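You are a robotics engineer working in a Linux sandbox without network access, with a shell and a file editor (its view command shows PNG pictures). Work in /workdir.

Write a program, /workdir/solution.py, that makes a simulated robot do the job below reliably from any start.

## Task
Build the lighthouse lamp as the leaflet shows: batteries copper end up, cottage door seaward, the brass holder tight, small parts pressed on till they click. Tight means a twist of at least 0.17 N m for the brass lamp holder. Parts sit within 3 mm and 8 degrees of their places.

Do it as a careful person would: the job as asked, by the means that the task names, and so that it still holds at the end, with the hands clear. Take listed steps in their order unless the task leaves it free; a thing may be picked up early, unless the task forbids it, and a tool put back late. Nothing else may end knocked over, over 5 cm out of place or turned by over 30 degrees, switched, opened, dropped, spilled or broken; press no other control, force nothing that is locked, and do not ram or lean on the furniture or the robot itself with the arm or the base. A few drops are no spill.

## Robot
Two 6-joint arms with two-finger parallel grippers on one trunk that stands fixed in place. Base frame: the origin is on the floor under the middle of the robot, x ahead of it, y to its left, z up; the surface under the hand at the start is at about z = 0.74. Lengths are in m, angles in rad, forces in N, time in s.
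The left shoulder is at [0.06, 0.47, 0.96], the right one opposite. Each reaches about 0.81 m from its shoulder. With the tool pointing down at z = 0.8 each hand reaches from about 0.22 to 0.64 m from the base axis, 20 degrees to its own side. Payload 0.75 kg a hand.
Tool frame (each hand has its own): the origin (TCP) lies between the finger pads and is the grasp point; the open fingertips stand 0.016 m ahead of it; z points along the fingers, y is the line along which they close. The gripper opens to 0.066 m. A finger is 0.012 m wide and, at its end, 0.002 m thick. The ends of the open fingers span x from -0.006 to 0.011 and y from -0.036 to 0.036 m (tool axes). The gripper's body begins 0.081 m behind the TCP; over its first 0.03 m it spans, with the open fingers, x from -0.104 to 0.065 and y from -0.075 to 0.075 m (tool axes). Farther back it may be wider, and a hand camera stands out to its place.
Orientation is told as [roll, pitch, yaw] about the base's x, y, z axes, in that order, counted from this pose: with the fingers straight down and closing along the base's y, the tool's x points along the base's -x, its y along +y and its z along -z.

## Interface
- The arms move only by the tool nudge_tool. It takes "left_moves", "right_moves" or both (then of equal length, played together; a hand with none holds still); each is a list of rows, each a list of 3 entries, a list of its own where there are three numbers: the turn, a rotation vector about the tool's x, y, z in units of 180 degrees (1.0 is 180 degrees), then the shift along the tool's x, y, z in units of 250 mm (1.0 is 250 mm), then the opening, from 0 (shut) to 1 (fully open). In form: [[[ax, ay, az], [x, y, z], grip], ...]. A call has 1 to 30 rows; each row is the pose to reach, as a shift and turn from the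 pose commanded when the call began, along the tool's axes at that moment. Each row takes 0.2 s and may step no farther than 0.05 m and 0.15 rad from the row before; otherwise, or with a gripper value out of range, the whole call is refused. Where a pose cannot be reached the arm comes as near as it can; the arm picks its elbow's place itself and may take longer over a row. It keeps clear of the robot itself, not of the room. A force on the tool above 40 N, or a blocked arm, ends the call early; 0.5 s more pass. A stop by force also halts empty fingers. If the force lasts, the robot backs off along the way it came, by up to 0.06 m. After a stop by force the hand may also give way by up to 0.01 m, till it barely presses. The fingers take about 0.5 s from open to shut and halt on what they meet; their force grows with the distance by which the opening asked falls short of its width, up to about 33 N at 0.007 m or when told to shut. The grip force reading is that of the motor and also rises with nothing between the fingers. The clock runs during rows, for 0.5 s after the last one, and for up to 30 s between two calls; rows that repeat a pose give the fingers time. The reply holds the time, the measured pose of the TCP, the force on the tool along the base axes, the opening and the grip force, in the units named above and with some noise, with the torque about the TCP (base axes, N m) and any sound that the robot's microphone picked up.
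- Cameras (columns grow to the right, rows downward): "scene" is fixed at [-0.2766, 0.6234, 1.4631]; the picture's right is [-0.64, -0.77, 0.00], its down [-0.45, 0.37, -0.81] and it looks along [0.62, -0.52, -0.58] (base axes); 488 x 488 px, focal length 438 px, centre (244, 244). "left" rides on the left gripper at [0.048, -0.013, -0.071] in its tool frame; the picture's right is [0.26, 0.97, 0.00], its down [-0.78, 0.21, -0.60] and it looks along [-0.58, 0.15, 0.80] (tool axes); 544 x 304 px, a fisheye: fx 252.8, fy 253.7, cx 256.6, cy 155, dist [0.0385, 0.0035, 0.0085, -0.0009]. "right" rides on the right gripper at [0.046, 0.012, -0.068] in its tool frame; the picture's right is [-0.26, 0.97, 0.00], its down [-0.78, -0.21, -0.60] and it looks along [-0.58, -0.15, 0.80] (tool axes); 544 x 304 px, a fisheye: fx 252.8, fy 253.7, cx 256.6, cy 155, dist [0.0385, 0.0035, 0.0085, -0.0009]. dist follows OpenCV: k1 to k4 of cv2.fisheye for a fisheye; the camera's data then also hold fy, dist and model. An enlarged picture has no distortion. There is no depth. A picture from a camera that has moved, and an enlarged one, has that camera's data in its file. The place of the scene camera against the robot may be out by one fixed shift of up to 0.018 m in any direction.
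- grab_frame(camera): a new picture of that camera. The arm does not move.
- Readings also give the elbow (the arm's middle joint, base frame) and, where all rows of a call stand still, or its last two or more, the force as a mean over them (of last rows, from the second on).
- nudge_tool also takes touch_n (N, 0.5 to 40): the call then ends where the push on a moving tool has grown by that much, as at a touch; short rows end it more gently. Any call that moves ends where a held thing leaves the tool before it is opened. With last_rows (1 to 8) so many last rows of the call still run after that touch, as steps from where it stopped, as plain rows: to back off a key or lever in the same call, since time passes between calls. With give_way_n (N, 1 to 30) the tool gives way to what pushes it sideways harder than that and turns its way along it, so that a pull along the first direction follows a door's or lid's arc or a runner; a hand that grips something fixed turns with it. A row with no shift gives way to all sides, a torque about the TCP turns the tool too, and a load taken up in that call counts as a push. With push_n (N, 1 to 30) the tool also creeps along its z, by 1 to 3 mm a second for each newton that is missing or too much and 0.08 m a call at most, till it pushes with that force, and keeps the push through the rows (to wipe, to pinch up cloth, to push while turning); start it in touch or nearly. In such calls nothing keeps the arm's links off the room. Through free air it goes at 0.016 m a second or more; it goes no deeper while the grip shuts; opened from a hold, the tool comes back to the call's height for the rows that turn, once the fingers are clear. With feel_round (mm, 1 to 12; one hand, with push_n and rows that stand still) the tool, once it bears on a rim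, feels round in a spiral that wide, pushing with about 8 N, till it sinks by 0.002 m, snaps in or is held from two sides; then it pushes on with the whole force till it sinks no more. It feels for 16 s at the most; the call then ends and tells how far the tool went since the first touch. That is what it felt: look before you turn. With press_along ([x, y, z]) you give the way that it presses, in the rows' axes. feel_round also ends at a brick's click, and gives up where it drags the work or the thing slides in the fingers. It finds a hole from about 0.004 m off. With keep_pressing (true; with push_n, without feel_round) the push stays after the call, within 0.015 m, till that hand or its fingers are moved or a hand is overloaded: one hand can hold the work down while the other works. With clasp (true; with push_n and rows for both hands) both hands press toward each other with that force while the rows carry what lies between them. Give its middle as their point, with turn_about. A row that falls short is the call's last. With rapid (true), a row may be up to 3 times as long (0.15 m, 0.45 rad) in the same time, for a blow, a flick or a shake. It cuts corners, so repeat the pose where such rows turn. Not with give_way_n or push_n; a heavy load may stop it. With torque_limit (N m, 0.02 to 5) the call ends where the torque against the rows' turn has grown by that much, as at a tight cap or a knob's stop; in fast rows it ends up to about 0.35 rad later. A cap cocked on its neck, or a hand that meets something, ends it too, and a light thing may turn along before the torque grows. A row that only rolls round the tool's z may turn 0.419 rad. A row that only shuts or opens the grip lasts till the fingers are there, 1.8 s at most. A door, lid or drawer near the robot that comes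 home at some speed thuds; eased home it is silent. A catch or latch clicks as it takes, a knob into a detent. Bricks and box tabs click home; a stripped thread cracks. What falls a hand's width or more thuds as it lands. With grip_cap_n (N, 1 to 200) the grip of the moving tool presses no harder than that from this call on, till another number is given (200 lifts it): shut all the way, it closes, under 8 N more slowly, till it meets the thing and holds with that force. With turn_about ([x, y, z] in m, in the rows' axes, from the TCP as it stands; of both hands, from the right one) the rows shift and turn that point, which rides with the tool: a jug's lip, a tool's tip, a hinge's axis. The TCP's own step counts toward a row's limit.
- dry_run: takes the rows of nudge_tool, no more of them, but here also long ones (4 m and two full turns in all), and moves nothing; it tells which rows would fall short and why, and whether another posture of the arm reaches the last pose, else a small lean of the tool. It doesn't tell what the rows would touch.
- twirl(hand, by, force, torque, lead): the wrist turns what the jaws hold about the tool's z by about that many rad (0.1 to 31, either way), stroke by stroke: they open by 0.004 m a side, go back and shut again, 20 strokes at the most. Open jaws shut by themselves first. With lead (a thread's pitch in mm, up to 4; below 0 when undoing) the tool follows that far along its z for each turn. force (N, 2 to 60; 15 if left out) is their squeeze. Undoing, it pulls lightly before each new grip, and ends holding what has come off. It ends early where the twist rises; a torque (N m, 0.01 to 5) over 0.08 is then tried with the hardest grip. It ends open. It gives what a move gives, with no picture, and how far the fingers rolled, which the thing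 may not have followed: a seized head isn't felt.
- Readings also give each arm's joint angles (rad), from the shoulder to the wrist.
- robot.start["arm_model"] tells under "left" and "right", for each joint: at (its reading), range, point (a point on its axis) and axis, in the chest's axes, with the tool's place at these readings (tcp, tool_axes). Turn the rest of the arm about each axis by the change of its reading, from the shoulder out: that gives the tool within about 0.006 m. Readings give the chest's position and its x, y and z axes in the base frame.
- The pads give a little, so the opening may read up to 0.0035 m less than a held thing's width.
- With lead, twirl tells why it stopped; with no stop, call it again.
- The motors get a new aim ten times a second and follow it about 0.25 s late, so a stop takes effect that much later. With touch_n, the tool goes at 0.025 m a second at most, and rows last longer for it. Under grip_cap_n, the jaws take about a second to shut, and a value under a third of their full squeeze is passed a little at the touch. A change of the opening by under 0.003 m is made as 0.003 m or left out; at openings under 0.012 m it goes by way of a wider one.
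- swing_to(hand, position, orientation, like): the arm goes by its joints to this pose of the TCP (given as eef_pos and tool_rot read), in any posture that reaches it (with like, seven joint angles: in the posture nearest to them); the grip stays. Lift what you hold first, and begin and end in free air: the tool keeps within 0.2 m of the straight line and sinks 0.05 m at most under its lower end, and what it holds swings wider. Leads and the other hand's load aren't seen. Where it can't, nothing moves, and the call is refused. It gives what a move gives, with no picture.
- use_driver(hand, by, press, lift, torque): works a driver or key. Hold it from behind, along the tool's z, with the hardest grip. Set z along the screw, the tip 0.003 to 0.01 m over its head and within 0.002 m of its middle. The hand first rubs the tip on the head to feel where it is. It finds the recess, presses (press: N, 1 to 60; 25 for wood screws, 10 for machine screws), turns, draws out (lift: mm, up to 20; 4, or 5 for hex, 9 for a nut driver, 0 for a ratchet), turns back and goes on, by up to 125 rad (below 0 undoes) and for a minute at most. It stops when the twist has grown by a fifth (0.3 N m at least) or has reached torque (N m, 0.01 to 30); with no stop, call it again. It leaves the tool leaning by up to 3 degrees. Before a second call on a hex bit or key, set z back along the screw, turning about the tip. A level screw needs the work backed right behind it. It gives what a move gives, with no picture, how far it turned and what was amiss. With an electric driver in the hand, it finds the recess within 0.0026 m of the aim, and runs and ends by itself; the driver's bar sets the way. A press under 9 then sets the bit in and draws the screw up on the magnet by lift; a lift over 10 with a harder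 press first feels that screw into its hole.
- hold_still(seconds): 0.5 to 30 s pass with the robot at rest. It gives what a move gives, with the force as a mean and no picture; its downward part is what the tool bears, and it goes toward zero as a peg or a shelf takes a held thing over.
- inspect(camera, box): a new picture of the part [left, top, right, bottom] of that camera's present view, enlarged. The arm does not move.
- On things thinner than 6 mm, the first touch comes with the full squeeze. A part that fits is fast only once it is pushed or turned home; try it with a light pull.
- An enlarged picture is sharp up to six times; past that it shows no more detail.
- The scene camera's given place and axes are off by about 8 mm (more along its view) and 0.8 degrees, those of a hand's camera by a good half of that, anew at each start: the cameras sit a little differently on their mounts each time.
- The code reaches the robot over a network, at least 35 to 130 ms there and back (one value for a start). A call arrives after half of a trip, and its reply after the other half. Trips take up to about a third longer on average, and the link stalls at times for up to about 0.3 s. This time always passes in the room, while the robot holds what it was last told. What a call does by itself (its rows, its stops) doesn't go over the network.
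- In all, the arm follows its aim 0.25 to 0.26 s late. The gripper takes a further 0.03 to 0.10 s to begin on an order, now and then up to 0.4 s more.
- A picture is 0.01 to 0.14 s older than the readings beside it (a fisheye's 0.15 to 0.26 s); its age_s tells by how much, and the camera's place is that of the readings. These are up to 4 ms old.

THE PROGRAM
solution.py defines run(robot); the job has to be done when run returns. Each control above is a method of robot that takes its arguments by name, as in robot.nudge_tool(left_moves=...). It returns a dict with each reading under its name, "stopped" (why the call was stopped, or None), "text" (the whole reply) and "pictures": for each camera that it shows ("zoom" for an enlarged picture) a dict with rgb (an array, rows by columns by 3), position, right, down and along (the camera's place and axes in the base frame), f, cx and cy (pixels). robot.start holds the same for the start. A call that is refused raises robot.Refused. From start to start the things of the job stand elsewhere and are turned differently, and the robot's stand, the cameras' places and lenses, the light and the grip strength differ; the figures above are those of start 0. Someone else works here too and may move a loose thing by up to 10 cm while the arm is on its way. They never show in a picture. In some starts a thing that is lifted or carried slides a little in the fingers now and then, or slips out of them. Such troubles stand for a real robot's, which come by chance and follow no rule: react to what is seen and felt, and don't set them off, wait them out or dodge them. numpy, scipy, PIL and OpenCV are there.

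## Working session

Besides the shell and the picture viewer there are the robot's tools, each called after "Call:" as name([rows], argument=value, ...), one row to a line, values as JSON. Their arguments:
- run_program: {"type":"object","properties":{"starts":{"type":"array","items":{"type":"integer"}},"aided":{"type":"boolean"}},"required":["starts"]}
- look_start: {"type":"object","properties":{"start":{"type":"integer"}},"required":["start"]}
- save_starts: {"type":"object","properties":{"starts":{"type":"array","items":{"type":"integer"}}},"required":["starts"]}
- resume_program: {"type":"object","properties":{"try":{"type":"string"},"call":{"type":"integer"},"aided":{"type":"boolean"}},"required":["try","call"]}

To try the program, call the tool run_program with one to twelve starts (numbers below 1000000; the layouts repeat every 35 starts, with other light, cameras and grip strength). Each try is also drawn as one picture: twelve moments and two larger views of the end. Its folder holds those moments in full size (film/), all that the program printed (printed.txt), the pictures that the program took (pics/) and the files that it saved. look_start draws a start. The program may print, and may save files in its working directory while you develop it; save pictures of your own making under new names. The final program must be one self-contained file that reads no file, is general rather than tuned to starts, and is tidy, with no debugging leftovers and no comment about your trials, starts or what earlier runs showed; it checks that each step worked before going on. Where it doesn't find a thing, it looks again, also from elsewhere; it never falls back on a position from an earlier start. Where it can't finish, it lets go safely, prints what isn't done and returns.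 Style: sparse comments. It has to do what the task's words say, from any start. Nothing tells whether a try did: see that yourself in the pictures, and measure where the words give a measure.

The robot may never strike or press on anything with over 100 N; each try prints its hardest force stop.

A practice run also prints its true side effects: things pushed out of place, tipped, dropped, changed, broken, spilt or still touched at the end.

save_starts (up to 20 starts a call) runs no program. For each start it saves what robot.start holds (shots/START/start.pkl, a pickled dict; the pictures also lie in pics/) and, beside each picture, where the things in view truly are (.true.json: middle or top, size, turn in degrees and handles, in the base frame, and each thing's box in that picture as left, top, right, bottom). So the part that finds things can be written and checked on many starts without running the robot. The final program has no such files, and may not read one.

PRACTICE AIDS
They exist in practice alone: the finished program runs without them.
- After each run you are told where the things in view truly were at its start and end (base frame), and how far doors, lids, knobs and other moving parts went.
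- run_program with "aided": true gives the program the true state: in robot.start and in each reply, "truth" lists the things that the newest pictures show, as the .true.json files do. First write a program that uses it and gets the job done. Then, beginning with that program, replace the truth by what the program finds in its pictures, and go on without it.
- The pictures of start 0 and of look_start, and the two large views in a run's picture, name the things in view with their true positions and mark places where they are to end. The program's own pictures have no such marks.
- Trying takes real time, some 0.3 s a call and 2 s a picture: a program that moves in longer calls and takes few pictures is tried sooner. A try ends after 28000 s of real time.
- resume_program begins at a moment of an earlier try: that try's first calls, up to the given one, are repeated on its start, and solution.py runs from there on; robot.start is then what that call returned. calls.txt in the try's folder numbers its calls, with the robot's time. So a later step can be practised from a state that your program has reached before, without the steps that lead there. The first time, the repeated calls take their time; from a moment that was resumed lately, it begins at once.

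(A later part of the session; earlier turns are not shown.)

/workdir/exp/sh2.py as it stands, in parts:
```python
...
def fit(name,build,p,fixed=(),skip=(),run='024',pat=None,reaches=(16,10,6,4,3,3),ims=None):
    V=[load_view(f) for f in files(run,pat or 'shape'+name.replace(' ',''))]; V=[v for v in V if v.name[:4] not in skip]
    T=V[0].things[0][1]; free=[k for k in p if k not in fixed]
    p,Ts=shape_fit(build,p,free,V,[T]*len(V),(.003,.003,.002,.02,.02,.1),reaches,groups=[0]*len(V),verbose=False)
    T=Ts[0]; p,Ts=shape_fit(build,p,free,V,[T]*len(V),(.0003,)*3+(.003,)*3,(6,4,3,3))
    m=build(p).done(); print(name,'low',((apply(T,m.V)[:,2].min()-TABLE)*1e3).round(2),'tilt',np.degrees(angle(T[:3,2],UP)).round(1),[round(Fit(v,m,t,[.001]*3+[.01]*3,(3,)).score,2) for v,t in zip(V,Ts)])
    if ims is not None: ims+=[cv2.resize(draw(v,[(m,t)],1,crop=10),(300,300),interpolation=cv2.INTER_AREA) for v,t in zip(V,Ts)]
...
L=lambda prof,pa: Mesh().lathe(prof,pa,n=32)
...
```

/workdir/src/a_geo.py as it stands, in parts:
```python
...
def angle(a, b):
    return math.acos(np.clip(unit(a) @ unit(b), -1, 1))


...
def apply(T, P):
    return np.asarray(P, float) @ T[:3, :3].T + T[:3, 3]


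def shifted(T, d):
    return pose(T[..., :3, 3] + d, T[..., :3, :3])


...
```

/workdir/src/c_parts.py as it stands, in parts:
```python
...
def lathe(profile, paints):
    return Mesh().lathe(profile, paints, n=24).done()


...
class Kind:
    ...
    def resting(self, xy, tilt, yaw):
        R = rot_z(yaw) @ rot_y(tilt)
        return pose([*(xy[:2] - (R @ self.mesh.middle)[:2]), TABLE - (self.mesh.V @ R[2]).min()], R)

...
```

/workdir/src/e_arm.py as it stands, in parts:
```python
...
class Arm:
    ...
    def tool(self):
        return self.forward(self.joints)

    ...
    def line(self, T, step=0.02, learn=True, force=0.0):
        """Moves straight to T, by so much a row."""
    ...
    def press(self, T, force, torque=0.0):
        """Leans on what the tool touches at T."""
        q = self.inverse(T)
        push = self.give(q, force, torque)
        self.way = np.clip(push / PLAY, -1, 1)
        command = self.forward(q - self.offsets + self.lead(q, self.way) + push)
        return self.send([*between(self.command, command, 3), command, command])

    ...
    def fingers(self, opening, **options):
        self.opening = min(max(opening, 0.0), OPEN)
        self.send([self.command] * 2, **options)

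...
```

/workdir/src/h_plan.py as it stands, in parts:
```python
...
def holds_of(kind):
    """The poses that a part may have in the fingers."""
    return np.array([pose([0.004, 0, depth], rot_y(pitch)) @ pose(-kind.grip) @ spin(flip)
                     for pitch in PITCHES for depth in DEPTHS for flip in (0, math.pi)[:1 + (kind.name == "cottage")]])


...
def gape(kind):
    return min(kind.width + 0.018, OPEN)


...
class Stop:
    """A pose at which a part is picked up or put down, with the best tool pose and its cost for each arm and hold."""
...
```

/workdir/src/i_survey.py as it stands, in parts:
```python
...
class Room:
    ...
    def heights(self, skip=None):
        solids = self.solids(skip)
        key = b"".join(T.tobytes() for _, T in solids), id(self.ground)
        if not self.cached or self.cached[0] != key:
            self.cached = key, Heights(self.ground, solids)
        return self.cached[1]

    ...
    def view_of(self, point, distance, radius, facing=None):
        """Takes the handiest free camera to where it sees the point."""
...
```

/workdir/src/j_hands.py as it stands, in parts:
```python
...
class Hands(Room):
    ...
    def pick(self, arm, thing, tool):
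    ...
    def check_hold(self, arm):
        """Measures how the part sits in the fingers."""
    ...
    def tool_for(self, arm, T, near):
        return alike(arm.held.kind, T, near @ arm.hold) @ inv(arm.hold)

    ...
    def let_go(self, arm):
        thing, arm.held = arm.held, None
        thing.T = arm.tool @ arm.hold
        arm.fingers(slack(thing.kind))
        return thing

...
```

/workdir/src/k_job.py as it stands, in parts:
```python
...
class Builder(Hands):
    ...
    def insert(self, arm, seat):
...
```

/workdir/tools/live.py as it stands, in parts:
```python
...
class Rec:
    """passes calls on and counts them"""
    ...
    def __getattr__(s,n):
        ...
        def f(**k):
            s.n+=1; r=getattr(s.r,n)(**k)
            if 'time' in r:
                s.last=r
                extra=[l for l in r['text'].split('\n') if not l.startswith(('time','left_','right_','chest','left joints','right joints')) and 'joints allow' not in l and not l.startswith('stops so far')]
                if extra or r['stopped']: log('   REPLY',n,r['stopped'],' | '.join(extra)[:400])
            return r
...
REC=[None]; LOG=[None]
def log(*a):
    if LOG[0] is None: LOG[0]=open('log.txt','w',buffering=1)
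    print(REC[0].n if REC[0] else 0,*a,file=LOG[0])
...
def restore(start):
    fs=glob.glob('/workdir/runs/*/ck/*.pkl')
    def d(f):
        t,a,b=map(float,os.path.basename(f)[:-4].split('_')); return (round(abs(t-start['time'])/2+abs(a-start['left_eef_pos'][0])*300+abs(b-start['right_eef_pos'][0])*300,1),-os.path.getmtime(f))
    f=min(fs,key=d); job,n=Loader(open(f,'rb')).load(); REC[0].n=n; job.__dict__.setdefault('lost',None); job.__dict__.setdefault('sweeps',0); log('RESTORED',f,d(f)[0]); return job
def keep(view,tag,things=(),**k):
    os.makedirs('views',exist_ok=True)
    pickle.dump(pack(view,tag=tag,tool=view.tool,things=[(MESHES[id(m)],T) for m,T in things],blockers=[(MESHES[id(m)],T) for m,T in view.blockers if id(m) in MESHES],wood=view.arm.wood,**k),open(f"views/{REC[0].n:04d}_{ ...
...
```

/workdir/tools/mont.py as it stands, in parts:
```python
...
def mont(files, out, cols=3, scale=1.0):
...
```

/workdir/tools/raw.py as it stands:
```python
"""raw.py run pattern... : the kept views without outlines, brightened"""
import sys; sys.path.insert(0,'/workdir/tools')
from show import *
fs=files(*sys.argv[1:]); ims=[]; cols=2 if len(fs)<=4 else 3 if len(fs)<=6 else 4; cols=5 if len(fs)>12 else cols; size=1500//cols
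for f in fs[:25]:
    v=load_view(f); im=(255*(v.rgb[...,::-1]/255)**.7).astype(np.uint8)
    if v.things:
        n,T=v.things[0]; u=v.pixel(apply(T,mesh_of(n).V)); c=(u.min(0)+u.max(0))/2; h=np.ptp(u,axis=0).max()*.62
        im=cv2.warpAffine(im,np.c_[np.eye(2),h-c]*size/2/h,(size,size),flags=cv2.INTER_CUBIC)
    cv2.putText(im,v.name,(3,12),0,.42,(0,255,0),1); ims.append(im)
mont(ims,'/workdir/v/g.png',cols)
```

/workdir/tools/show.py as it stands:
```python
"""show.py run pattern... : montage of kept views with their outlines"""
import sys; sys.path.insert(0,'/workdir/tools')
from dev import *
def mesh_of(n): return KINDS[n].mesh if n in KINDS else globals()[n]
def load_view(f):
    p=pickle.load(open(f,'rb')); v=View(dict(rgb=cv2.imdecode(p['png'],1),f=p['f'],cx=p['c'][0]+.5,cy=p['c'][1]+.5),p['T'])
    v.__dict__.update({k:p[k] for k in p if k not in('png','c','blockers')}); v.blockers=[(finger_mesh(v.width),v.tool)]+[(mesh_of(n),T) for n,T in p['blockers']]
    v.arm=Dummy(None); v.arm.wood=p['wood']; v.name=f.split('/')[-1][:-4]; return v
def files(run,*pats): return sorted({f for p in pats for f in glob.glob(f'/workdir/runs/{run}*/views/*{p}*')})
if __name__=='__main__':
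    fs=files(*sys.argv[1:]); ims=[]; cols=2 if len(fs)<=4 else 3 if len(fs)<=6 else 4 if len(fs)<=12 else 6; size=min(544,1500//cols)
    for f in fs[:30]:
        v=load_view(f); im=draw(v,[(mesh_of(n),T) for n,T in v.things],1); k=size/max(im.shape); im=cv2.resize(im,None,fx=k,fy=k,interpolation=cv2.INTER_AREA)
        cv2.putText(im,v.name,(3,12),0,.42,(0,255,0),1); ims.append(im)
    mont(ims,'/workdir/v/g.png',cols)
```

View /workdir/v/g.png

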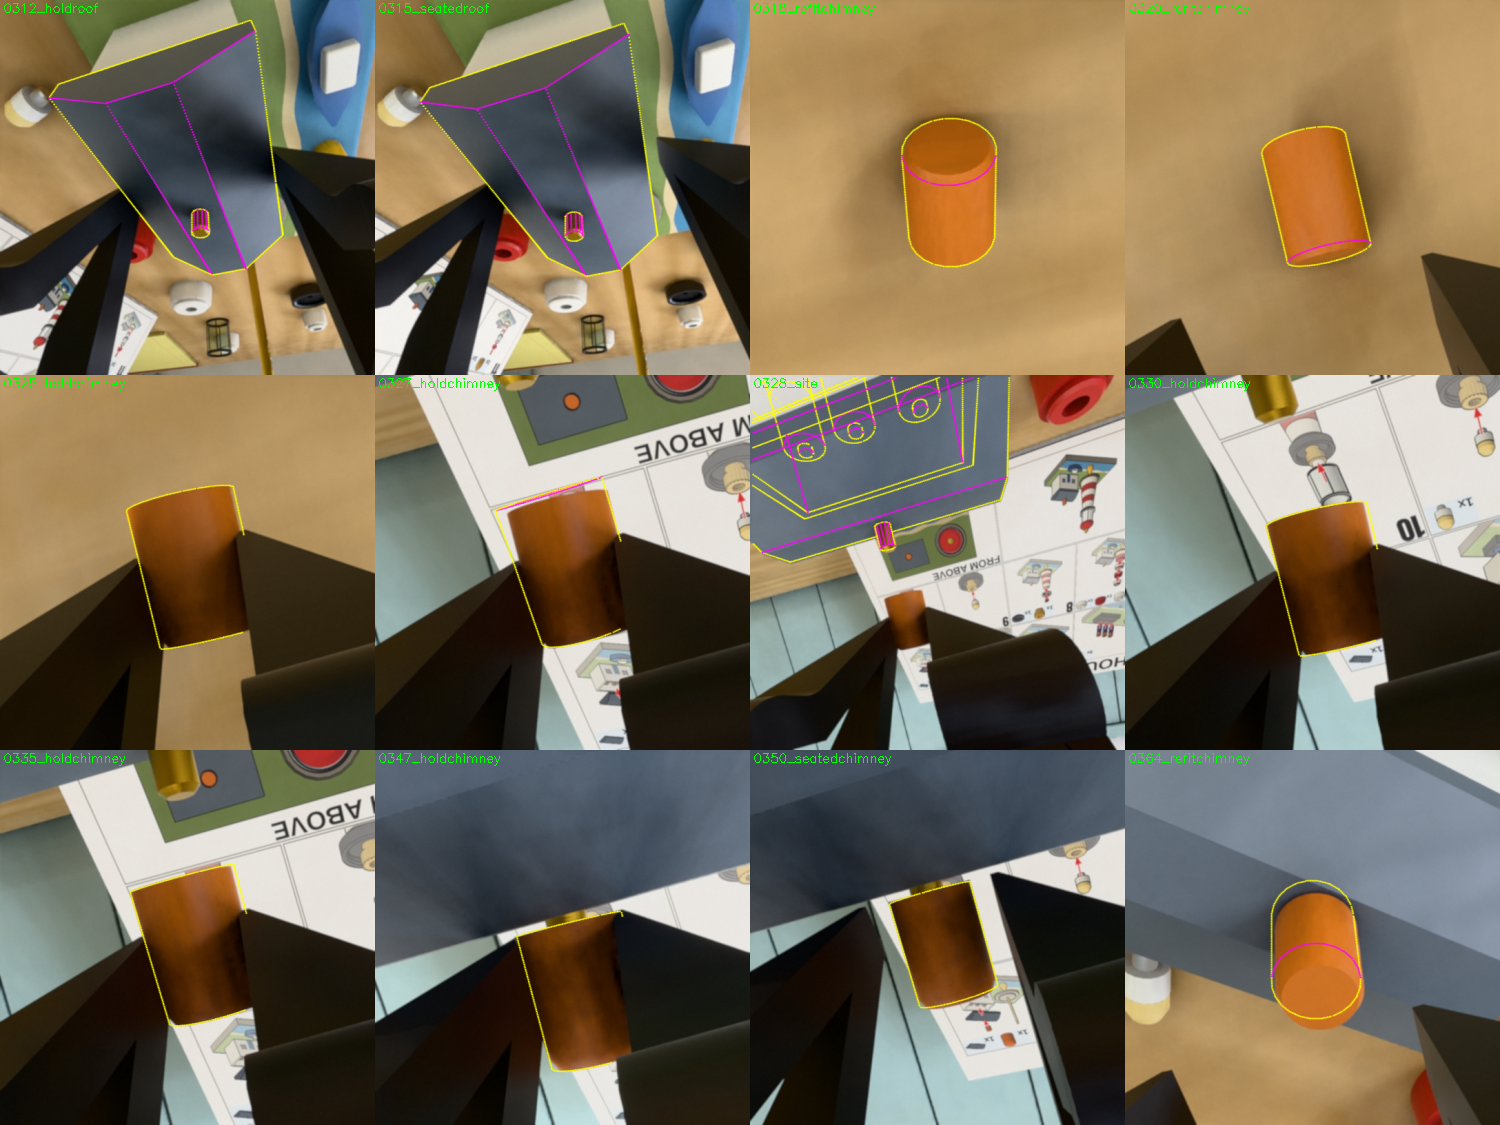

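```bash
cd /workdir && grep -E "^ *(32[2-4]|34[3-6])\b" runs/027*/calls.txt | cut -c1-400; head -3 runs/027*/calls.txt | cut -c1-300; grep -h "finger_force" -r runs/01[0-9]*/printed.txt | head -3
```

```text
322 555.7 s nudge_tool
323 556.9 s nudge_tool
324 558.7 s nudge_tool
343 598.8 s nudge_tool
344 600.4 s nudge_tool
345 602.0 s nudge_tool
346 603.6 s nudge_tool
1 0.8 s swing_to
2 1.6 s swing_to
3 6.2 s nudge_tool
left_finger_force: 21.9
right_finger_force: 0.0
chest axes: [[1.0, 0.0, 0.0006], [0.0, 1.0, 0.0007], [-0.0006, -0.0007, 1.0]] dict_keys(['stopped', 'text', 'time', 'left_eef_pos', 'left_tool_rot', 'left_force', 'left_mean force', 'left_wrist_torque', 'left_gripper_width', 'left_finger_force', 'left_joint angles', 'left_elbow', 'right_eef_pos', 'right_tool_rot', 'right_force', 'right_mean force', 'right_wrist_torque', 'right_gripper_width', 'right_finger_force', 'right_joint angles', 'right_elbow', 'chest position', 'chest axes', 'pictures'])
```

```bash
cd /workdir && cat > /tmp/s3.py <<'E'
import sys; sys.path.insert(0,'/workdir/exp')
from sh2 import *
ims=[]
fit('chimney',lambda p:L([0,0,p['r'],0,p['r'],p['z']-p['c'],p['r']-p['d'],p['z'],0,p['z']],'copper'),dict(r=7.5,z=19.6,c=1,d=1),run='027',pat='refitchimney',skip=('0364','0422','0480','0538','0596','0655'),ims=ims)
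fit('chimney',lambda p:L([0,0,p['r'],0,p['r'],p['z']-p['c'],p['r']-p['d'],p['z'],0,p['z']],'copper'),dict(r=7.5,z=19.6,c=1,d=1),ims=ims)
mont(ims,'/workdir/v/a.png',5)
E
python3 /tmp/s3.py
cat > solution.py <<'E'
import sys; sys.path.insert(0,'/workdir/tools')
from live import *
import traceback
def run(robot):
    REC[0]=rb=Rec(robot)
    try:
        job=restore(robot.start)
        for name in ('holder','battery','ring 43'):
            c=[t for t in job.loose if t.kind.name==name]
            if not c: continue
            th=c[0]
            for lean in (0.1,0.6):
                holds=np.array([h for h in holds_of(th.kind) if abs(angle(h[:3,2],-UP)-lean)<.07 and abs(apply(h,th.kind.grip)[2]-.0095)<.001])
                st=Stop(job.arms,job.heights(th),th.kind,th.T,holds,gape(th.kind)); k,h=np.unravel_index(st.costs.argmin(),st.costs.shape); a=job.arms[k]
                log('TEST',name,lean,st.costs.min())
                if not np.isfinite(st.costs.min()): continue
                job.pick(a,th,st.tools[k,h]); log('finger force',a.reply[a.hand+'_finger_force'],a.width)
                if lean>.3: a.fingers(0); log('finger force',a.reply[a.hand+'_finger_force'],a.width)
                T=th.kind.resting(th.middle,0,0); tool=job.tool_for(a,T,a.tool)
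                a.line(shifted(tool,UP*.003),.006); a.line(tool,.002,force=1.5)
                for f in range(4,35,4):
                    a.press(shifted(tool,UP*(a.tool[2,3]-tool[2,3])),f); log('     ff',a.reply[a.hand+'_finger_force'])
                    if a.tool[2,3]-tool[2,3]<-.004: break
                a.press(a.tool,1); job.check_hold(a); job.let_go(a); th.T=T; job.loose.append(th); a.line(shifted(tool,UP*.03))
    except Exception: log(traceback.format_exc()[-900:])
E
```

```text
rms 0.453 r=7.50 z=20.34 c=1.97 d=1.37
chimney low -0.49 tilt 93.1 [0.79, 0.87, 0.0, 0.0, 0.0]Traceback (most recent call last):
  File "/tmp/s3.py", line 4, in <module>
    fit('chimney',lambda p:L([0,0,p['r'],0,p['r'],p['z']-p['c'],p['r']-p['d'],p['z'],0,p['z']],'copper'),dict(r=7.5,z=19.6,c=1,d=1),run='027',pat='refitchimney',skip=('0364','0422','0480','0538','0596','0655'),ims=ims)
    ~~~^^^^^^^^^^^^^^^^^^^^^^^^^^^^^^^^^^^^^^^^^^^^^^^^^^^^^^^^^^^^^^^^^^^^^^^^^^^^^^^^^^^^^^^^^^^^^^^^^^^^^^^^^^^^^^^^^^^^^^^^^^^^^^^^^^^^^^^^^^^^^^^^^^^^^^^^^^^^^^^^^^^^^^^^^^^^^^^^^^^^^^^^^^^^^^^^^^^^^^^^^^^^^^^^^^^
  File "/workdir/exp/sh2.py", line 9, in fit
    if ims is not None: ims+=[cv2.resize(draw(v,[(m,t)],1,crop=10),(300,300),interpolation=cv2.INTER_AREA) for v,t in zip(V,Ts)]
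                                         ~~~~^^^^^^^^^^^^^^^^^^^^^
  File "/workdir/tools/dev.py", line 13, in draw
    U=np.vstack(U); a=np.maximum(U.min(0)-crop,0).astype(int); b=(U.max(0)+crop).astype(int); im=im[a[1]:b[1],a[0]:b[0]]
                                 ~~~~~^^^
    return umr_minimum(a, axis, None, out, keepdims, initial, where)
ValueError: zero-size array to reduction operation minimum which has no identity
```

Call:
resume_program(try="027_start5", call=316)

```text
start 5: the program ran to its end; ended at 545 s after 2 calls; force stops 0; side effects: none; picture: runs/028_start5/film.png
truly, at the start (base frame, m): tower ring middle [0.578, 0.216, 0.754], turned -131.0 degrees; tower ring middle [0.378, 0.156, 0.754], turned -157.0 degrees; tower ring middle [0.583, 0.453, 0.754], turned 66.0 degrees; tower ring middle [0.587, 0.07, 0.754], turned 157.0 degrees; tower ring middle [0.41, 0.391, 0.754], turned -137.0 degrees; night light battery middle [0.609, -0.176, 0.765], turned 6.0 degrees; night light battery middle [0.624, -0.037, 0.765], turned -112.0 degrees; night light battery middle [0.491, -0.137, 0.765], turned 5.0 degrees; lighthouse gallery middle [0.419, 0.28, 0.749], turned -107.0 degrees; lantern glass middle [0.577, 0.358, 0.767], turned 84.0 degrees; lantern dome middle [0.279, 0.259, 0.759], turned -160.0 degrees; toy cottage middle [0.312, -0.139, 0.769], turned 87.0 degrees; cottage roof middle [0.534, -0.438, 0.758], turned 163.0 degrees; brass lamp holder middle [0.356, -0.051, 0.751], turned 97.0 degrees; night light bulb middle [0.578, -0.062, 0.748], turned 15.0 degrees; brass finial middle [0.25, 0.052, 0.747], turned 131.0 degrees
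truly, at the end (base frame, m): tower ring middle [0.578, 0.216, 0.754], turned -131.0 degrees; tower ring middle [0.378, 0.156, 0.754], turned -157.0 degrees; tower ring middle [0.583, 0.453, 0.754], turned 66.0 degrees; tower ring middle [0.587, 0.07, 0.754], turned 157.0 degrees; tower ring middle [0.41, 0.391, 0.754], turned -137.0 degrees; night light battery middle [0.483, -0.047, 0.787], turned -55.0 degrees; lighthouse gallery middle [0.419, 0.28, 0.749], turned -107.0 degrees; lantern dome middle [0.279, 0.259, 0.759], turned -160.0 degrees; toy cottage middle [0.483, -0.046, 0.791], turned -90.0 degrees; cottage roof middle [0.483, -0.047, 0.832], turned -90.0 degrees; brass lamp holder middle [0.356, -0.051, 0.751], turned 97.0 degrees; night light bulb middle [0.578, -0.062, 0.748], turned 15.0 degrees; brass finial middle [0.25, 0.052, 0.747], turned 131.0 degrees; toy buoy middle [0.414, 0.011, 0.777], turned 100.0 degrees; toy boat middle [0.416, -0.051, 0.772], turned -89.0 degrees; lighthouse base middle [0.46, -0.001, 0.82], turned -90.0 degrees
```

```bash
cd /workdir && sed -i "s/if extra or r\['stopped'\]/extra=[l for l in extra if 'stops so far' not in l]\n                if extra or r['stopped']/" tools/live.py; grep -v "stops so far: ., the hardest at 40 N$" runs/028*/log.txt | cut -c1-150 | grep -v "  ff" | head -90; grep "  ff" runs/028*/log.txt | awk '{printf "%s ",$3}'
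```

```text
316 RESTORED /workdir/runs/027_start5/ck/539.3_0.251_0.488.pkl 0.1
316 TEST holder 0.1 0.5498979850549647
318   refit holder False 0.85 [0.0, 0.0, 0.0] [0.0, 0.0, 0.0]
318 Traceback (most recent call last):
  File "solution.py", line 17, in run
    job.pick(a,th,st.tools[k,h]); log('finger force',a.reply[a.hand+'_finger_force'],a.width)
    ~~~~~~~~^^^^^^^^^^^^^^^^^^^^
  File "/workdir/src/j_hands.py", line 74, in pick
    self.confirm(self.look_at(arm, thing), thing)
    ~~~~~~~~~~~~^^^^^^^^^^^^^^^^^^^^^^^^^^^^^^^^^
  File "/workdir/src/j_hands.py", line 36, in confirm
    raise Trouble(f"the {thing.kind.name} is not where it was")
live.Trouble: the holder is not where it was
```

```bash
cd /workdir && python3 tools/show.py 028 0318
```

```text
(no output)
```

View /workdir/v/g.png

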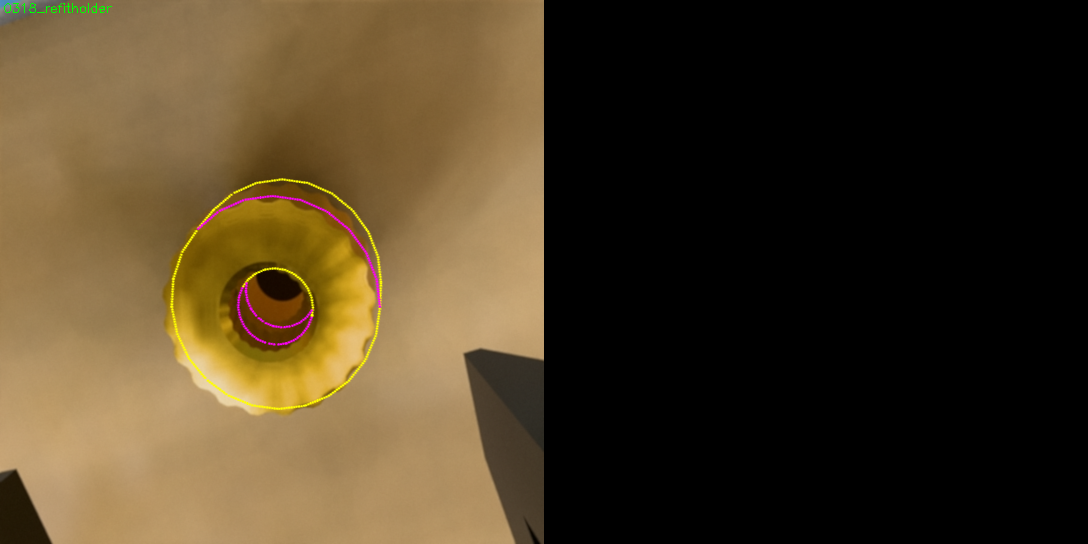

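```bash
cd /workdir && cat > solution.py <<'E'
import sys; sys.path.insert(0,'/workdir/tools')
from live import *
import traceback
def run(robot):
    REC[0]=rb=Rec(robot)
    try:
        job=restore(robot.start)
        for name in ('holder','dome','gallery','glass','ring 55','ring 43','ring 59'):
            th=[t for t in job.loose if t.kind.name==name][0]
            for facing in (None,np.array([1.,0,0])*3,np.array([0,1.,0])*3):
                v=job.view_of(th.middle,.15,max(.03,1.6*th.mesh.radius),facing); keep(v,'shape'+name,[(th.mesh,th.T)])
        for name in ('ring 43','ring 55'):
            th=[t for t in job.loose if t.kind.name==name][0]
            for lean in (0.1,0.6):
                holds=np.array([h for h in holds_of(th.kind) if abs(angle(h[:3,2],-UP)-lean)<.07 and abs(apply(h,th.kind.grip)[2]-.0095)<.001])
                st=Stop(job.arms,job.heights(th),th.kind,th.T,holds,gape(th.kind)); k,h=np.unravel_index(st.costs.argmin(),st.costs.shape); a=job.arms[k]
                log('TEST',name,lean,st.costs.min())
                if not np.isfinite(st.costs.min()): continue
                job.pick(a,th,st.tools[k,h]); log('finger force',a.reply[a.hand+'_finger_force'],a.width)
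                if lean>.3: a.fingers(0); log('finger force',a.reply[a.hand+'_finger_force'],a.width)
                T=th.kind.resting(th.middle,0,0); tool=job.tool_for(a,T,a.tool)
                a.line(shifted(tool,UP*.003),.006); a.line(tool,.002,force=1.5)
                for f in range(4,35,4):
                    a.press(shifted(tool,UP*(a.tool[2,3]-tool[2,3])),f); log('     ff',a.reply[a.hand+'_finger_force'])
                    if a.tool[2,3]-tool[2,3]<-.004: break
                a.press(a.tool,1); job.check_hold(a); job.let_go(a); th.T=T; job.loose.append(th); a.line(shifted(tool,UP*.03))
    except Exception: log(traceback.format_exc()[-900:])
E
```

```text
(no output)
```

Call:
resume_program(try="027_start5", call=316)

```text
start 5: the program ran to its end; ended at 796 s after 129 calls; force stops 1, the hardest at 42 N; side effects: none; picture: runs/029_start5/film.png
truly, at the start (base frame, m): tower ring middle [0.578, 0.216, 0.754], turned -131.0 degrees; tower ring middle [0.378, 0.156, 0.754], turned -157.0 degrees; tower ring middle [0.583, 0.453, 0.754], turned 66.0 degrees; tower ring middle [0.587, 0.07, 0.754], turned 157.0 degrees; tower ring middle [0.41, 0.391, 0.754], turned -137.0 degrees; night light battery middle [0.609, -0.176, 0.765], turned 6.0 degrees; night light battery middle [0.624, -0.037, 0.765], turned -112.0 degrees; night light battery middle [0.491, -0.137, 0.765], turned 5.0 degrees; lighthouse gallery middle [0.419, 0.28, 0.749], turned -107.0 degrees; lantern glass middle [0.577, 0.358, 0.767], turned 84.0 degrees; lantern dome middle [0.279, 0.259, 0.759], turned -160.0 degrees; toy cottage middle [0.312, -0.139, 0.769], turned 87.0 degrees; cottage roof middle [0.534, -0.438, 0.758], turned 163.0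 degrees; brass lamp holder middle [0.356, -0.051, 0.751], turned 97.0 degrees; night light bulb middle [0.578, -0.062, 0.748], turned 15.0 degrees; brass finial middle [0.25, 0.052, 0.747], turned 131.0 degrees
truly, at the end (base frame, m): tower ring middle [0.578, 0.216, 0.754], turned -131.0 degrees; tower ring middle [0.373, 0.157, 0.754], turned -159.0 degrees; tower ring middle [0.583, 0.453, 0.754], turned 66.0 degrees; tower ring middle [0.587, 0.07, 0.754], turned 157.0 degrees; tower ring middle [0.406, 0.394, 0.754], turned -138.0 degrees; lighthouse gallery middle [0.419, 0.28, 0.749], turned -107.0 degrees; lantern glass middle [0.577, 0.358, 0.767], turned 84.0 degrees; lantern dome middle [0.279, 0.259, 0.759], turned -160.0 degrees; toy cottage middle [0.483, -0.046, 0.791], turned -90.0 degrees; cottage roof middle [0.483, -0.047, 0.832], turned -90.0 degrees; brass lamp holder middle [0.356, -0.051, 0.751], turned 97.0 degrees; night light bulb middle [0.578, -0.062, 0.748], turned 15.0 degrees; brass finial middle [0.25, 0.052, 0.747], turned 131.0 degrees; toy buoy middle [0.414, 0.011, 0.777], turned 100.0 degrees; chimney pot middle [0.42, -0.383, 0.747], turned 167.0 degrees; toy boat middle [0.416, -0.051, 0.772], turned -89.0 degrees
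```

```bash
cd /workdir && cat runs/029*/log.txt | cut -c1-150 | grep -v "  ff" | head -90; grep "  ff" runs/029*/log.txt | awk '{printf "%s ",$3}'; python3 tools/raw.py 029 shape
```

```text
316 RESTORED /workdir/runs/027_start5/ck/539.3_0.251_0.488.pkl 0.1
359 TEST ring 43 0.1 0.5667091798108737
361   refit ring 43 True 0.82 [1.0, -0.2, -0.2] [-0.4, -0.0, 0.0]
365     line z 46.5 err [-1.0, 1.1, -0.9] [-0.1, 0.2, -0.1] [0.0, -0.0, -3.0]
366   hold 0.84 549 w 40.1 [0.2, -0.3, 0.0] [0.1, 0.0, -0.1] at [3.9, -0.3, 9.0] lean -8
366 finger force 28.2 0.0401
367     line z 24.5 err [-0.4, 1.2, 0.2] [0.0, 0.1, 0.3] [-0.0, -0.0, 1.0]
368     line z 21.5 err [0.3, 1.1, 0.6] [-0.0, -0.1, 0.3] [1.0, 0.0, 7.0]
369     press 4 z 22.0 err [0.3, 1.1, -0.1] [-0.0, -0.1, 0.0] [1.0, 0.0, 9.0] w 40.1
370     press 8 z 21.9 err [0.3, 1.1, -0.1] [0.2, -0.2, 0.1] [2.0, -0.0, 13.0] w 40.1
371     press 12 z 21.9 err [0.3, 1.1, -0.1] [0.2, -0.2, 0.1] [1.0, 1.0, 17.0] w 40.1
372     press 16 z 21.8 err [0.4, 1.5, -0.3] [0.1, -0.4, 0.0] [1.0, 0.0, 18.0] w 40.3
373     press 20 z 21.5 err [0.1, 1.3, -0.9] [0.1, -0.4, 0.1] [3.0, 0.0, 20.0] w 40.3
374     press 24 z 20.6 err [-0.2, 1.2, -2.1] [0.2, -0.3, 0.4] [2.0, -0.0, 20.0] w 40.7
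375     press 28 z 18.5 err [-0.3, 1.5, -2.2] [0.0, -0.3, 0.1] [3.0, 0.0, 24.0] w 41.2
376     press 1 z 16.2 err [-0.2, -0.2, 0.2] [0.0, 0.1, 0.0] [-2.0, -1.0, 5.0] w 41.2
377   hold 0.86 568 w 41.2 [-0.1, 0.0, -5.8] [0.2, 0.4, 0.0] at [3.7, -0.2, 3.3] lean -7
379 TEST ring 43 0.6 1.474865382327508
381   refit ring 43 True 0.79 [0.9, 1.5, 0.5] [-0.2, 0.0, 0.0]
385     line z 42.6 err [-0.4, 0.1, -0.7] [-0.1, 0.1, 0.0] [3.0, 0.0, -3.0]
386   hold 0.8 524 w 39.1 [1.4, -0.3, 0.1] [0.0, 0.2, -0.1] at [5.4, -0.3, 9.0] lean -38
386 finger force 27.7 0.0391
387 finger force 28.6 0.0391
388     line z 19.9 err [-2.9, -0.7, -0.4] [0.0, 0.7, -0.1] [-1.0, 0.0, 1.0]
389     line z 16.9 err [-2.0, -0.4, 1.3] [-0.2, 0.1, -0.5] [-2.0, 1.0, 10.0]
390     press 4 z 18.1 err [-1.9, -0.3, -0.1] [-0.2, -0.0, -0.5] [1.0, 1.0, 14.0] w 39.1
391     press 8 z 18.0 err [-1.9, -0.3, 0.0] [-0.2, 0.0, -0.5] [0.0, -0.0, 14.0] w 39.1
392     press 12 z 18.0 err [-1.9, -0.3, -0.0] [-0.1, 0.0, -0.4] [-1.0, -1.0, 17.0] w 39.1
393     press 16 z 18.0 err [-1.9, -0.3, -0.3] [0.1, 0.1, -0.6] [-1.0, -2.0, 21.0] w 39.1
394     press 20 z 17.7 err [-1.9, -0.3, -0.6] [0.0, -0.0, -0.7] [-0.0, -2.0, 23.0] w 39.3
395     press 24 z 17.1 err [-1.8, 0.0, -2.2] [0.5, -0.2, -1.0] [1.0, -2.0, 23.0] w 39.5
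396     press 28 z 15.0 err [-1.8, -0.3, -0.9] [0.5, -0.2, -1.1] [1.0, -1.0, 32.0] w 39.7
397    REPLY nudge_tool stopped in row 5 (left hand): the force on the tool passed its limit at 42 N (the readings are from after the stop); the comma
397     press 32 z 14.1 err [-2.1, -0.5, 0.4] [0.3, -0.3, -1.0] [2.0, -1.0, 40.0] w 39.7
398     press 1 z 14.4 err [0.1, 0.0, -0.0] [0.0, 0.0, 0.0] [0.0, 0.0, 5.0] w 39.7
399   hold 0.82 537 w 39.7 [2.2, -0.0, -3.0] [0.3, 0.9, 0.0] at [7.6, -0.3, 6.0] lean -37
401 TEST ring 55 0.1 0.688456802852521
405   refit ring 55 True 0.92 [0.3, 0.1, 2.0] [-0.0, -0.3, 0.0]
409     line z 47.4 err [-0.3, 0.3, 0.8] [0.3, 0.1, 0.0] [-0.0, -0.0, -3.0]
410   hold 0.95 610 w 50.4 [2.8, -0.3, 0.2] [0.1, 0.3, -0.1] at [6.5, -0.3, 9.9] lean 8
410 finger force 27.0 0.0504
411     line z 26.6 err [0.9, -0.0, -0.2] [0.0, 0.2, 0.1] [1.0, -0.0, 1.0]
412     line z 23.6 err [0.4, 0.4, -0.2] [0.0, 0.1, 0.1] [1.0, 0.0, 7.0]
413     press 4 z 23.5 err [0.5, 0.4, -0.1] [-0.0, 0.1, 0.1] [1.0, -0.0, 11.0] w 50.4
414     press 8 z 23.4 err [0.5, 0.4, 0.0] [-0.1, -0.0, 0.1] [-1.0, 0.0, 14.0] w 50.4
415     press 12 z 23.4 err [0.4, 0.4, -0.2] [0.1, -0.2, 0.1] [-0.0, -0.0, 14.0] w 50.4
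416     press 16 z 23.2 err [0.4, 0.4, 0.0] [0.1, -0.2, 0.1] [-0.0, 0.0, 20.0] w 50.4
417     press 20 z 23.2 err [0.5, 0.4, -0.1] [0.1, -0.3, 0.1] [0.0, -1.0, 23.0] w 50.4
418     press 24 z 23.1 err [0.4, 0.3, -2.5] [-0.0, -0.4, 0.1] [2.0, -3.0, 21.0] w 50.8
419     press 28 z 20.6 err [0.1, 0.4, -2.5] [0.1, -0.5, 0.1] [2.0, -3.0, 22.0] w 51.0
420     press 1 z 18.1 err [-0.2, -0.1, 0.1] [-0.0, -0.0, 0.0] [0.0, -2.0, 3.0] w 51.0
421   hold 0.96 617 w 51.0 [-0.5, 0.1, -5.1] [0.1, -0.2, 0.2] at [6.0, -0.2, 4.8] lean 7
423 TEST ring 55 0.6 1.5039837911937057
426   refit ring 55 True 0.97 [-3.0, -0.3, 0.2] [0.1, -0.1, 0.0]
430     line z 47.2 err [-0.9, -0.7, -0.1] [-0.2, 0.2, -0.2] [2.0, -3.0, -3.0]
431   hold 0.96 567 w 51.9 [-0.2, -0.1, 1.4] [0.2, 0.1, 0.0] at [3.5, -0.1, 11.0] lean 37
431 finger force 27.7 0.0519
432 finger force 27.8 0.0519
433     line z 26.8 err [-0.5, 0.2, -0.1] [0.3, -0.0, 0.1] [-1.0, 2.0, 1.0]
434     line z 23.8 err [0.4, -0.7, -0.6] [-0.2, 0.2, 0.0] [-1.0, -0.0, 5.0]
435     press 4 z 23.3 err [0.4, -0.7, 0.0] [-0.2, -0.1, -0.0] [-0.0, -2.0, 7.0] w 51.9
436     press 8 z 23.3 err [0.3, -0.7, -0.1] [-0.3, -0.1, 0.1] [1.0, -1.0, 10.0] w 51.9
437     press 12 z 23.2 err [0.1, -0.8, -0.2] [-0.6, -0.2, 0.6] [2.0, -1.0, 16.0] w 51.7
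438     press 16 z 23.0 err [-0.1, -0.3, -0.8] [-1.2, -0.3, 1.1] [3.0, -2.0, 17.0] w 51.7
439     press 20 z 22.2 err [-0.2, -0.9, -0.7] [-1.4, -0.0, 1.4] [2.0, -2.0, 19.0] w 51.7
440     press 24 z 21.4 err [-1.0, -0.9, -1.5] [-1.7, 0.1, 1.6] [3.0, -1.0, 21.0] w 51.7
441     press 28 z 19.9 err [-1.5, -0.9, -1.2] [-1.6, 0.4, 1.4] [2.0, -1.0, 25.0] w 51.9
442     press 1 z 18.7 err [-0.2, -0.2, 0.2] [0.1, 0.2, -0.2] [-1.0, 0.0, 5.0] w 51.7
443   hold 1.0 589 w 51.7 [-4.4, -0.0, -2.2] [-0.5, -1.2, 0.9] at [-0.9, -0.1, 8.8] lean 36
28.3 28.1 28.0 28.3 27.5 28.1 27.9 27.6 28.0 28.1 28.1 27.9 27.6 28.1 28.2 27.3 27.7 27.9 27.6 27.3 28.1 27.7 28.1 27.8 28.0 28.4 28.1 28.0 27.9 
```

View /workdir/v/g.png

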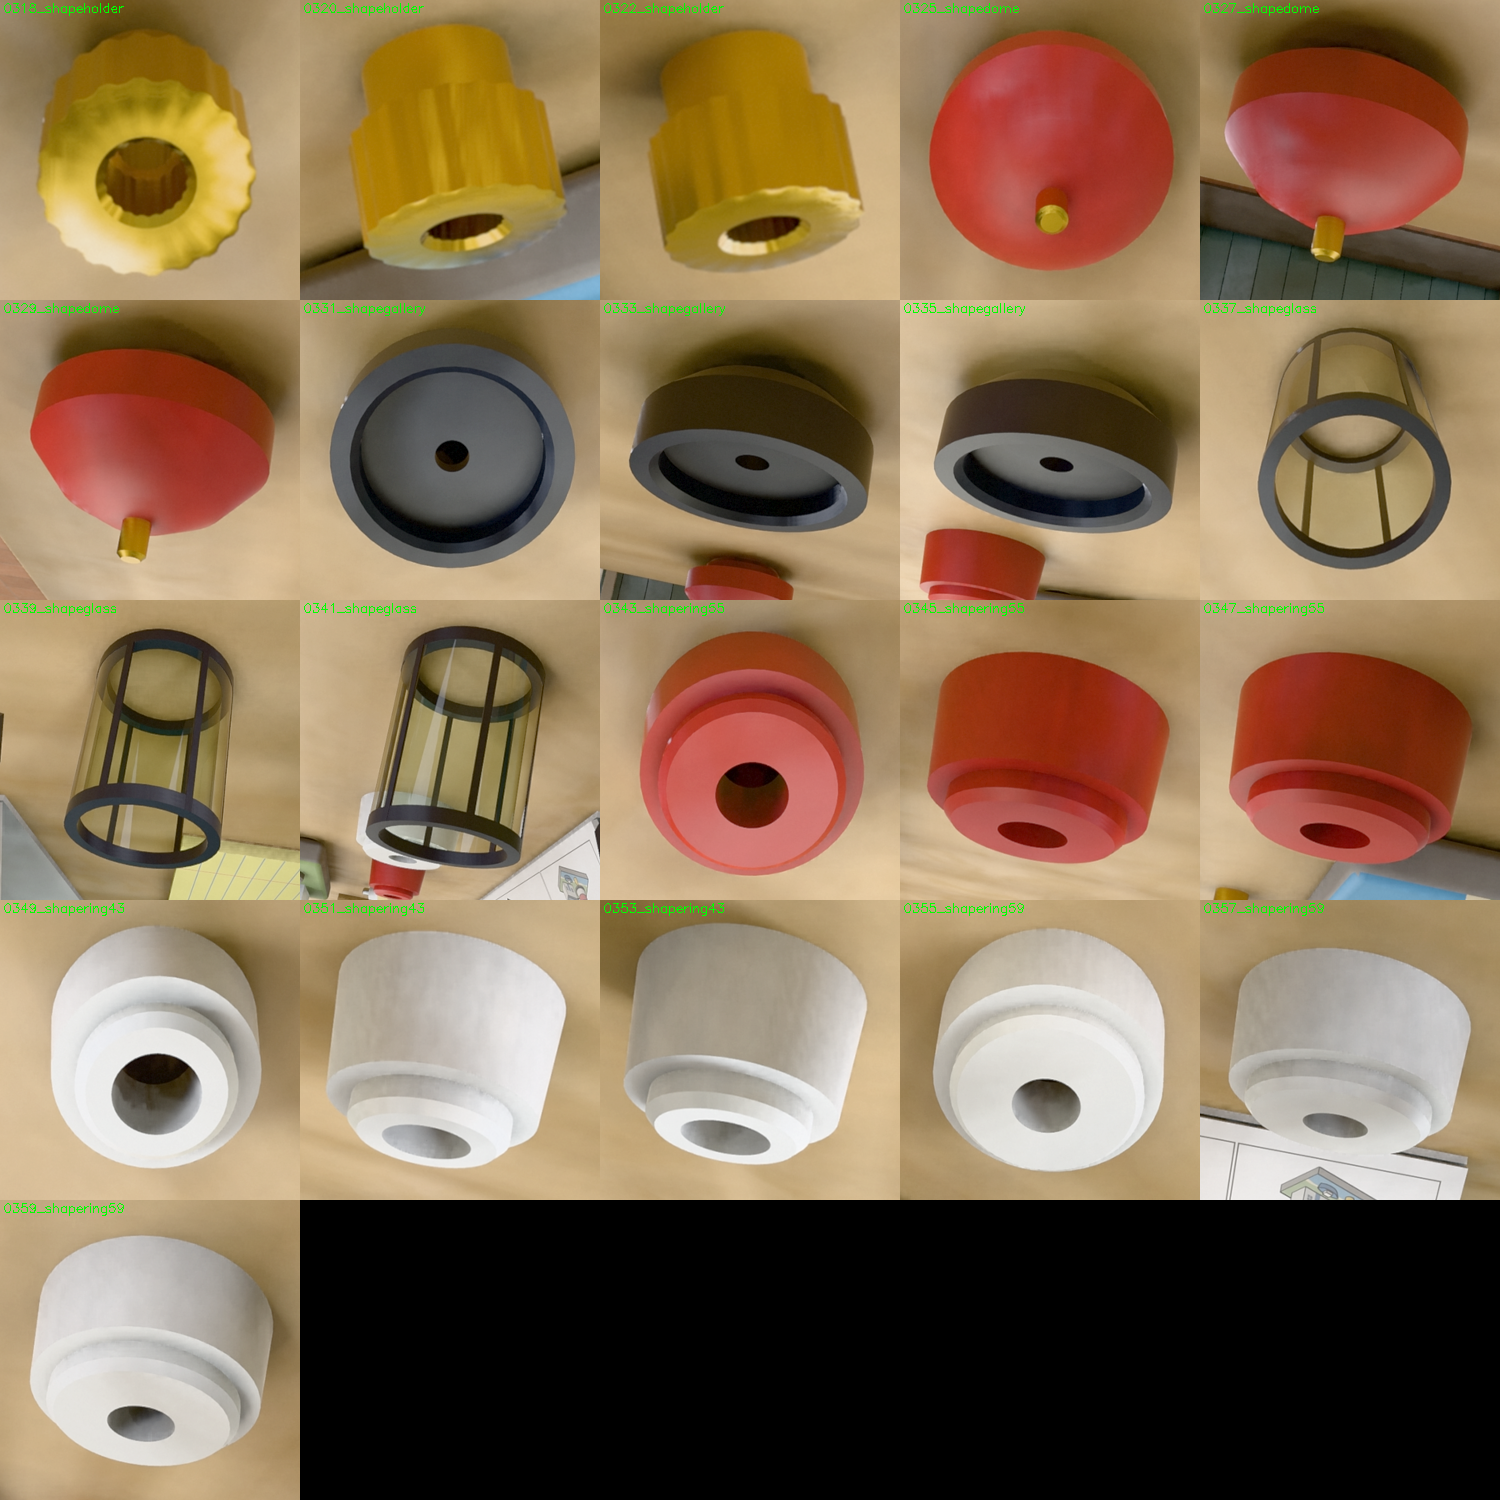

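```bash
cd /workdir && cat > /tmp/s3.py <<'E'
import sys; sys.path.insert(0,'/workdir/exp')
from sh2 import *
ims=[]; K=dict(run='029',ims=ims)
fit('holder',lambda p:L([0,0,p['n'],0,p['n'],p['z1'],p['r'],p['z1'],p['r'],p['z'],p['c'],p['z'],p['h'],p['z']-p['d'],p['h'],10,0,10],'brass'),dict(n=8.4,z1=9,r=11.7,z=22,c=5.4,h=4.3,d=1.1),**K)
fit('dome',lambda p:L([0,0,p['s'],0,p['s'],p['z0'],p['r'],p['z0'],p['r'],p['z1'],p['r2'],p['z2'],p['r3'],p['z3'],0,p['z3']],'red').lathe([0,p['z3']-.1,p['p'],p['z3']-.1,p['p'],p['z']-.8,p['p']-.8,p['z'],0,p['z']],'brass',n=16),dict(s=17,z0=7,r=25,z1=16,r2=17.6,z2=24.5,r3=7,z3=30,p=2.9,z=38),**K)
fit('gallery',lambda p:L([p['h'],0,p['b'],0,p['r'],p['z0'],p['r'],p['z'],p['c'],p['z'],p['i'],p['zc'],p['i'],p['f'],p['h'],p['f'],p['h'],0],'black'),dict(h=4,b=21,r=28,z0=7,z=18.8,c=23.6,i=21.7,zc=16.9,f=11.5),**K)
fit('glass',lambda p:L([p['i'],0,p['r'],0,p['r'],p['a'],p['r'],p['b'],p['r'],p['z'],p['i'],p['z'],p['i'],p['b'],p['i'],p['a'],p['i'],0],["black", "black", "glass", "black", "black", "black", "glass", "black"]),dict(i=17.8,r=21,a=4,b=50,z=54),**K)
for n,r in (('ring 55',27),('ring 43',21),('ring 59',29)):
    fit(n,lambda p:L([p['h'],0,p['r'],0,p['t'],p['z1'],p['b'],p['z1'],p['b'],p['z2'],p['c'],p['z'],p['h'],p['z'],p['h'],0],'red'),dict(h=8,r=r,t=r-2,z1=22,b=r-6.5,z2=26,c=r-8.5,z=28),**K)
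mont(ims,'/workdir/v/a.png',6)
fit('chimney',lambda p:L([0,0,p['r'],0,p['r'],p['z']-p['c'],p['r']-p['d'],p['z'],0,p['z']],'copper'),dict(r=7.5,z=19.6,c=1,d=1))
E
python3 /tmp/s3.py
```

```text
rms 0.615 n=8.97 z1=9.07 r=11.99 z=21.47 c=4.52 h=5.64 d=-0.64
holder low -0.2 tilt 0.9 [0.7, 0.75, 0.84]
rms 0.296 s=15.41(±0.3) z0=6.71(±0.2) r=25.14 z1=15.85(±0.2) r2=17.07 z2=24.89(±0.2) r3=6.79 z3=30.06(±0.2) p=3.02 z=37.88(±0.2)
dome low -0.33 tilt 0.8 [0.97, 0.99, 0.99]
rms 0.279 h=4.10 b=21.38 r=28.13 z0=6.85 z=18.91 c=23.56 i=21.76 zc=16.90 f=11.89
gallery low 0.18 tilt 0.2 [0.96, 0.93, 0.87]
rms 0.308 i=17.82 r=21.24 a=4.05 b=50.32 z=54.29
glass low -0.09 tilt 0.2 [0.97, 0.99, 0.97]
rms 0.507 h=7.12 r=27.09 t=25.01 z1=22.24 b=20.59 z2=26.26 c=20.62 z=26.32
ring 55 low -0.03 tilt 0.3 [0.94, 0.84, 0.84]
rms 0.2 h=7.95 r=21.14 t=19.13 z1=22.10 b=14.61 z2=26.10 c=12.59 z=28.12
ring 43 low -0.3 tilt 0.3 [0.85, 0.94, 0.96]
rms 0.482 h=6.66 r=29.16 t=27.03 z1=22.09 b=22.53 z2=25.85(±0.8) c=22.62 z=26.31
ring 59 low 0.26 tilt 0.3 [0.83, 0.78, 0.84]
rms 0.245 r=7.51 z=20.03 c=2.00 d=1.00
chimney low -0.48 tilt 90.4 [1.0, 0.99, 0.99, 0.99, 0.99]
```

View /workdir/v/a.png

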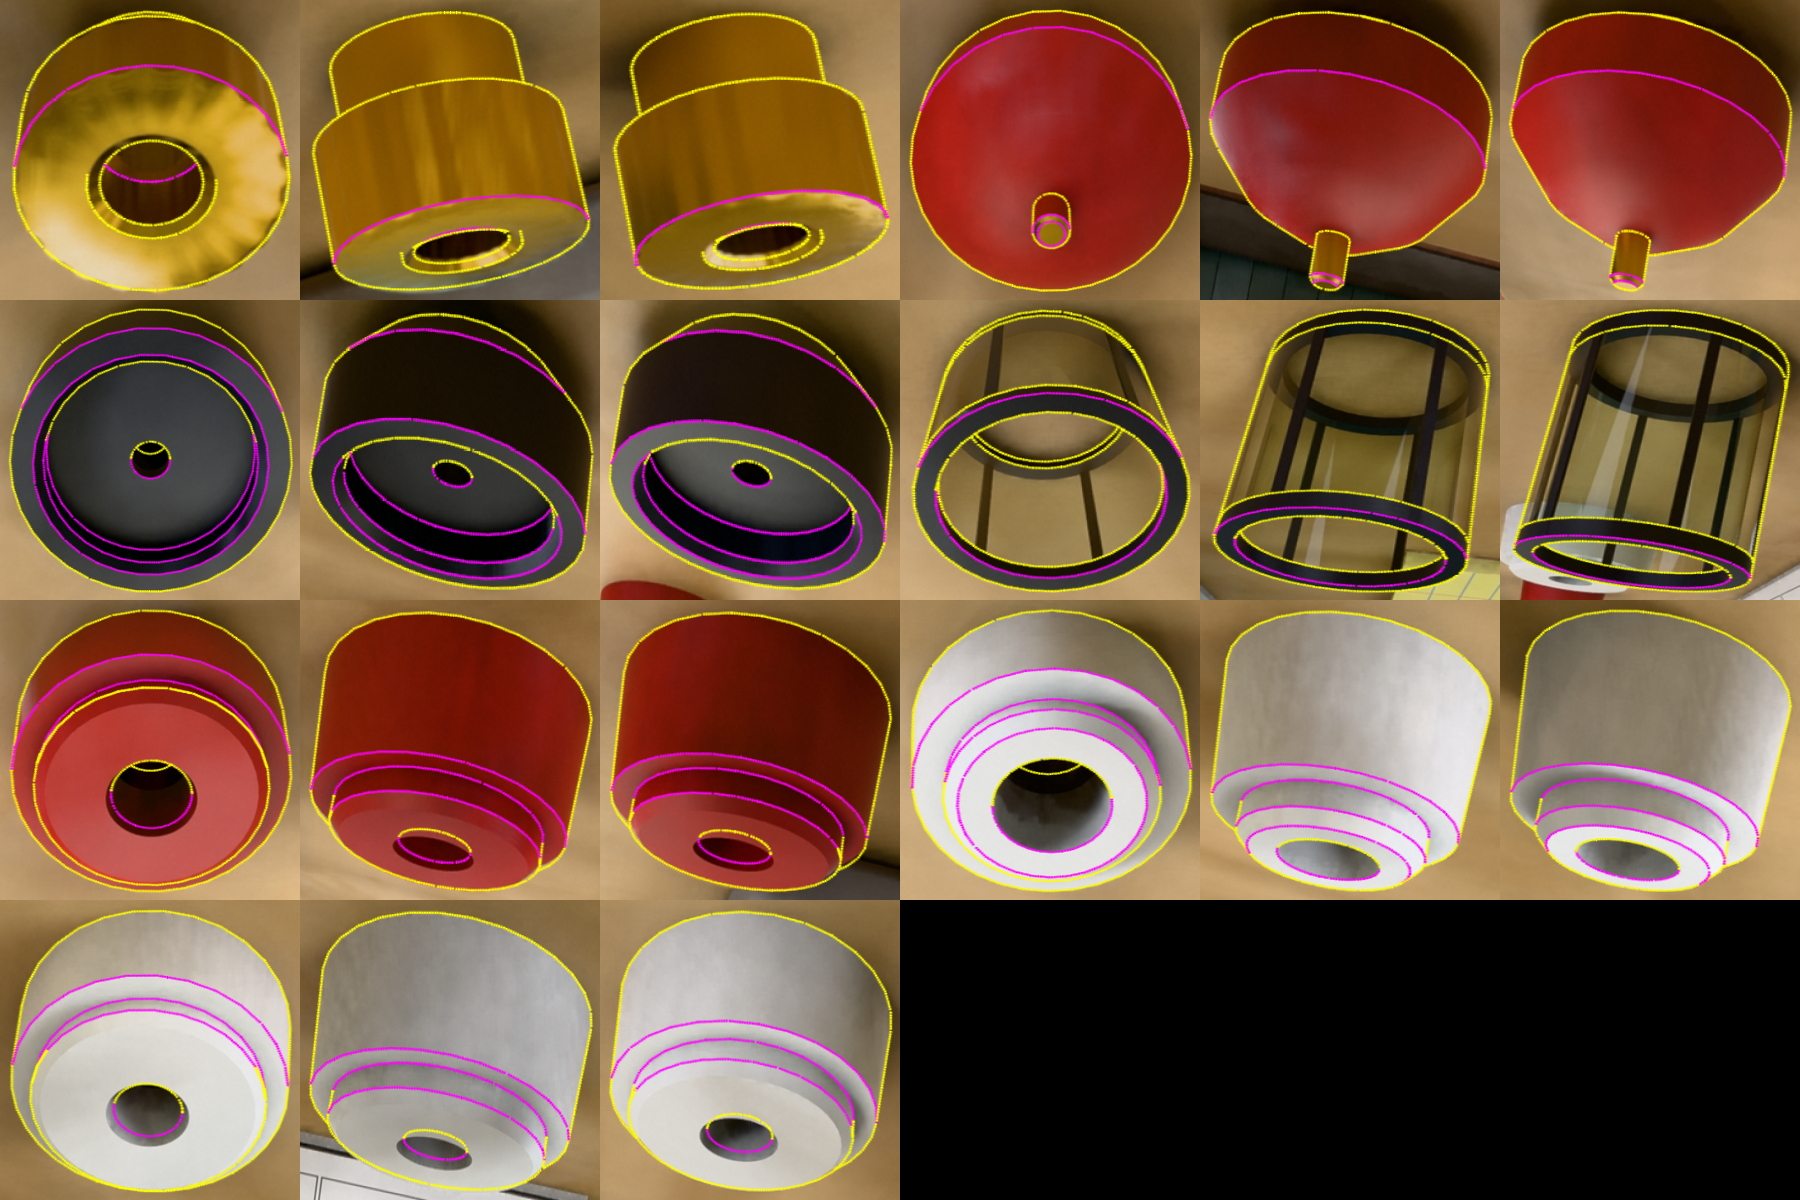

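```bash
cd /workdir && python3 tools/show.py 027 0422_ 0480_ 0596_ 0655_
```

```text
(no output)
```

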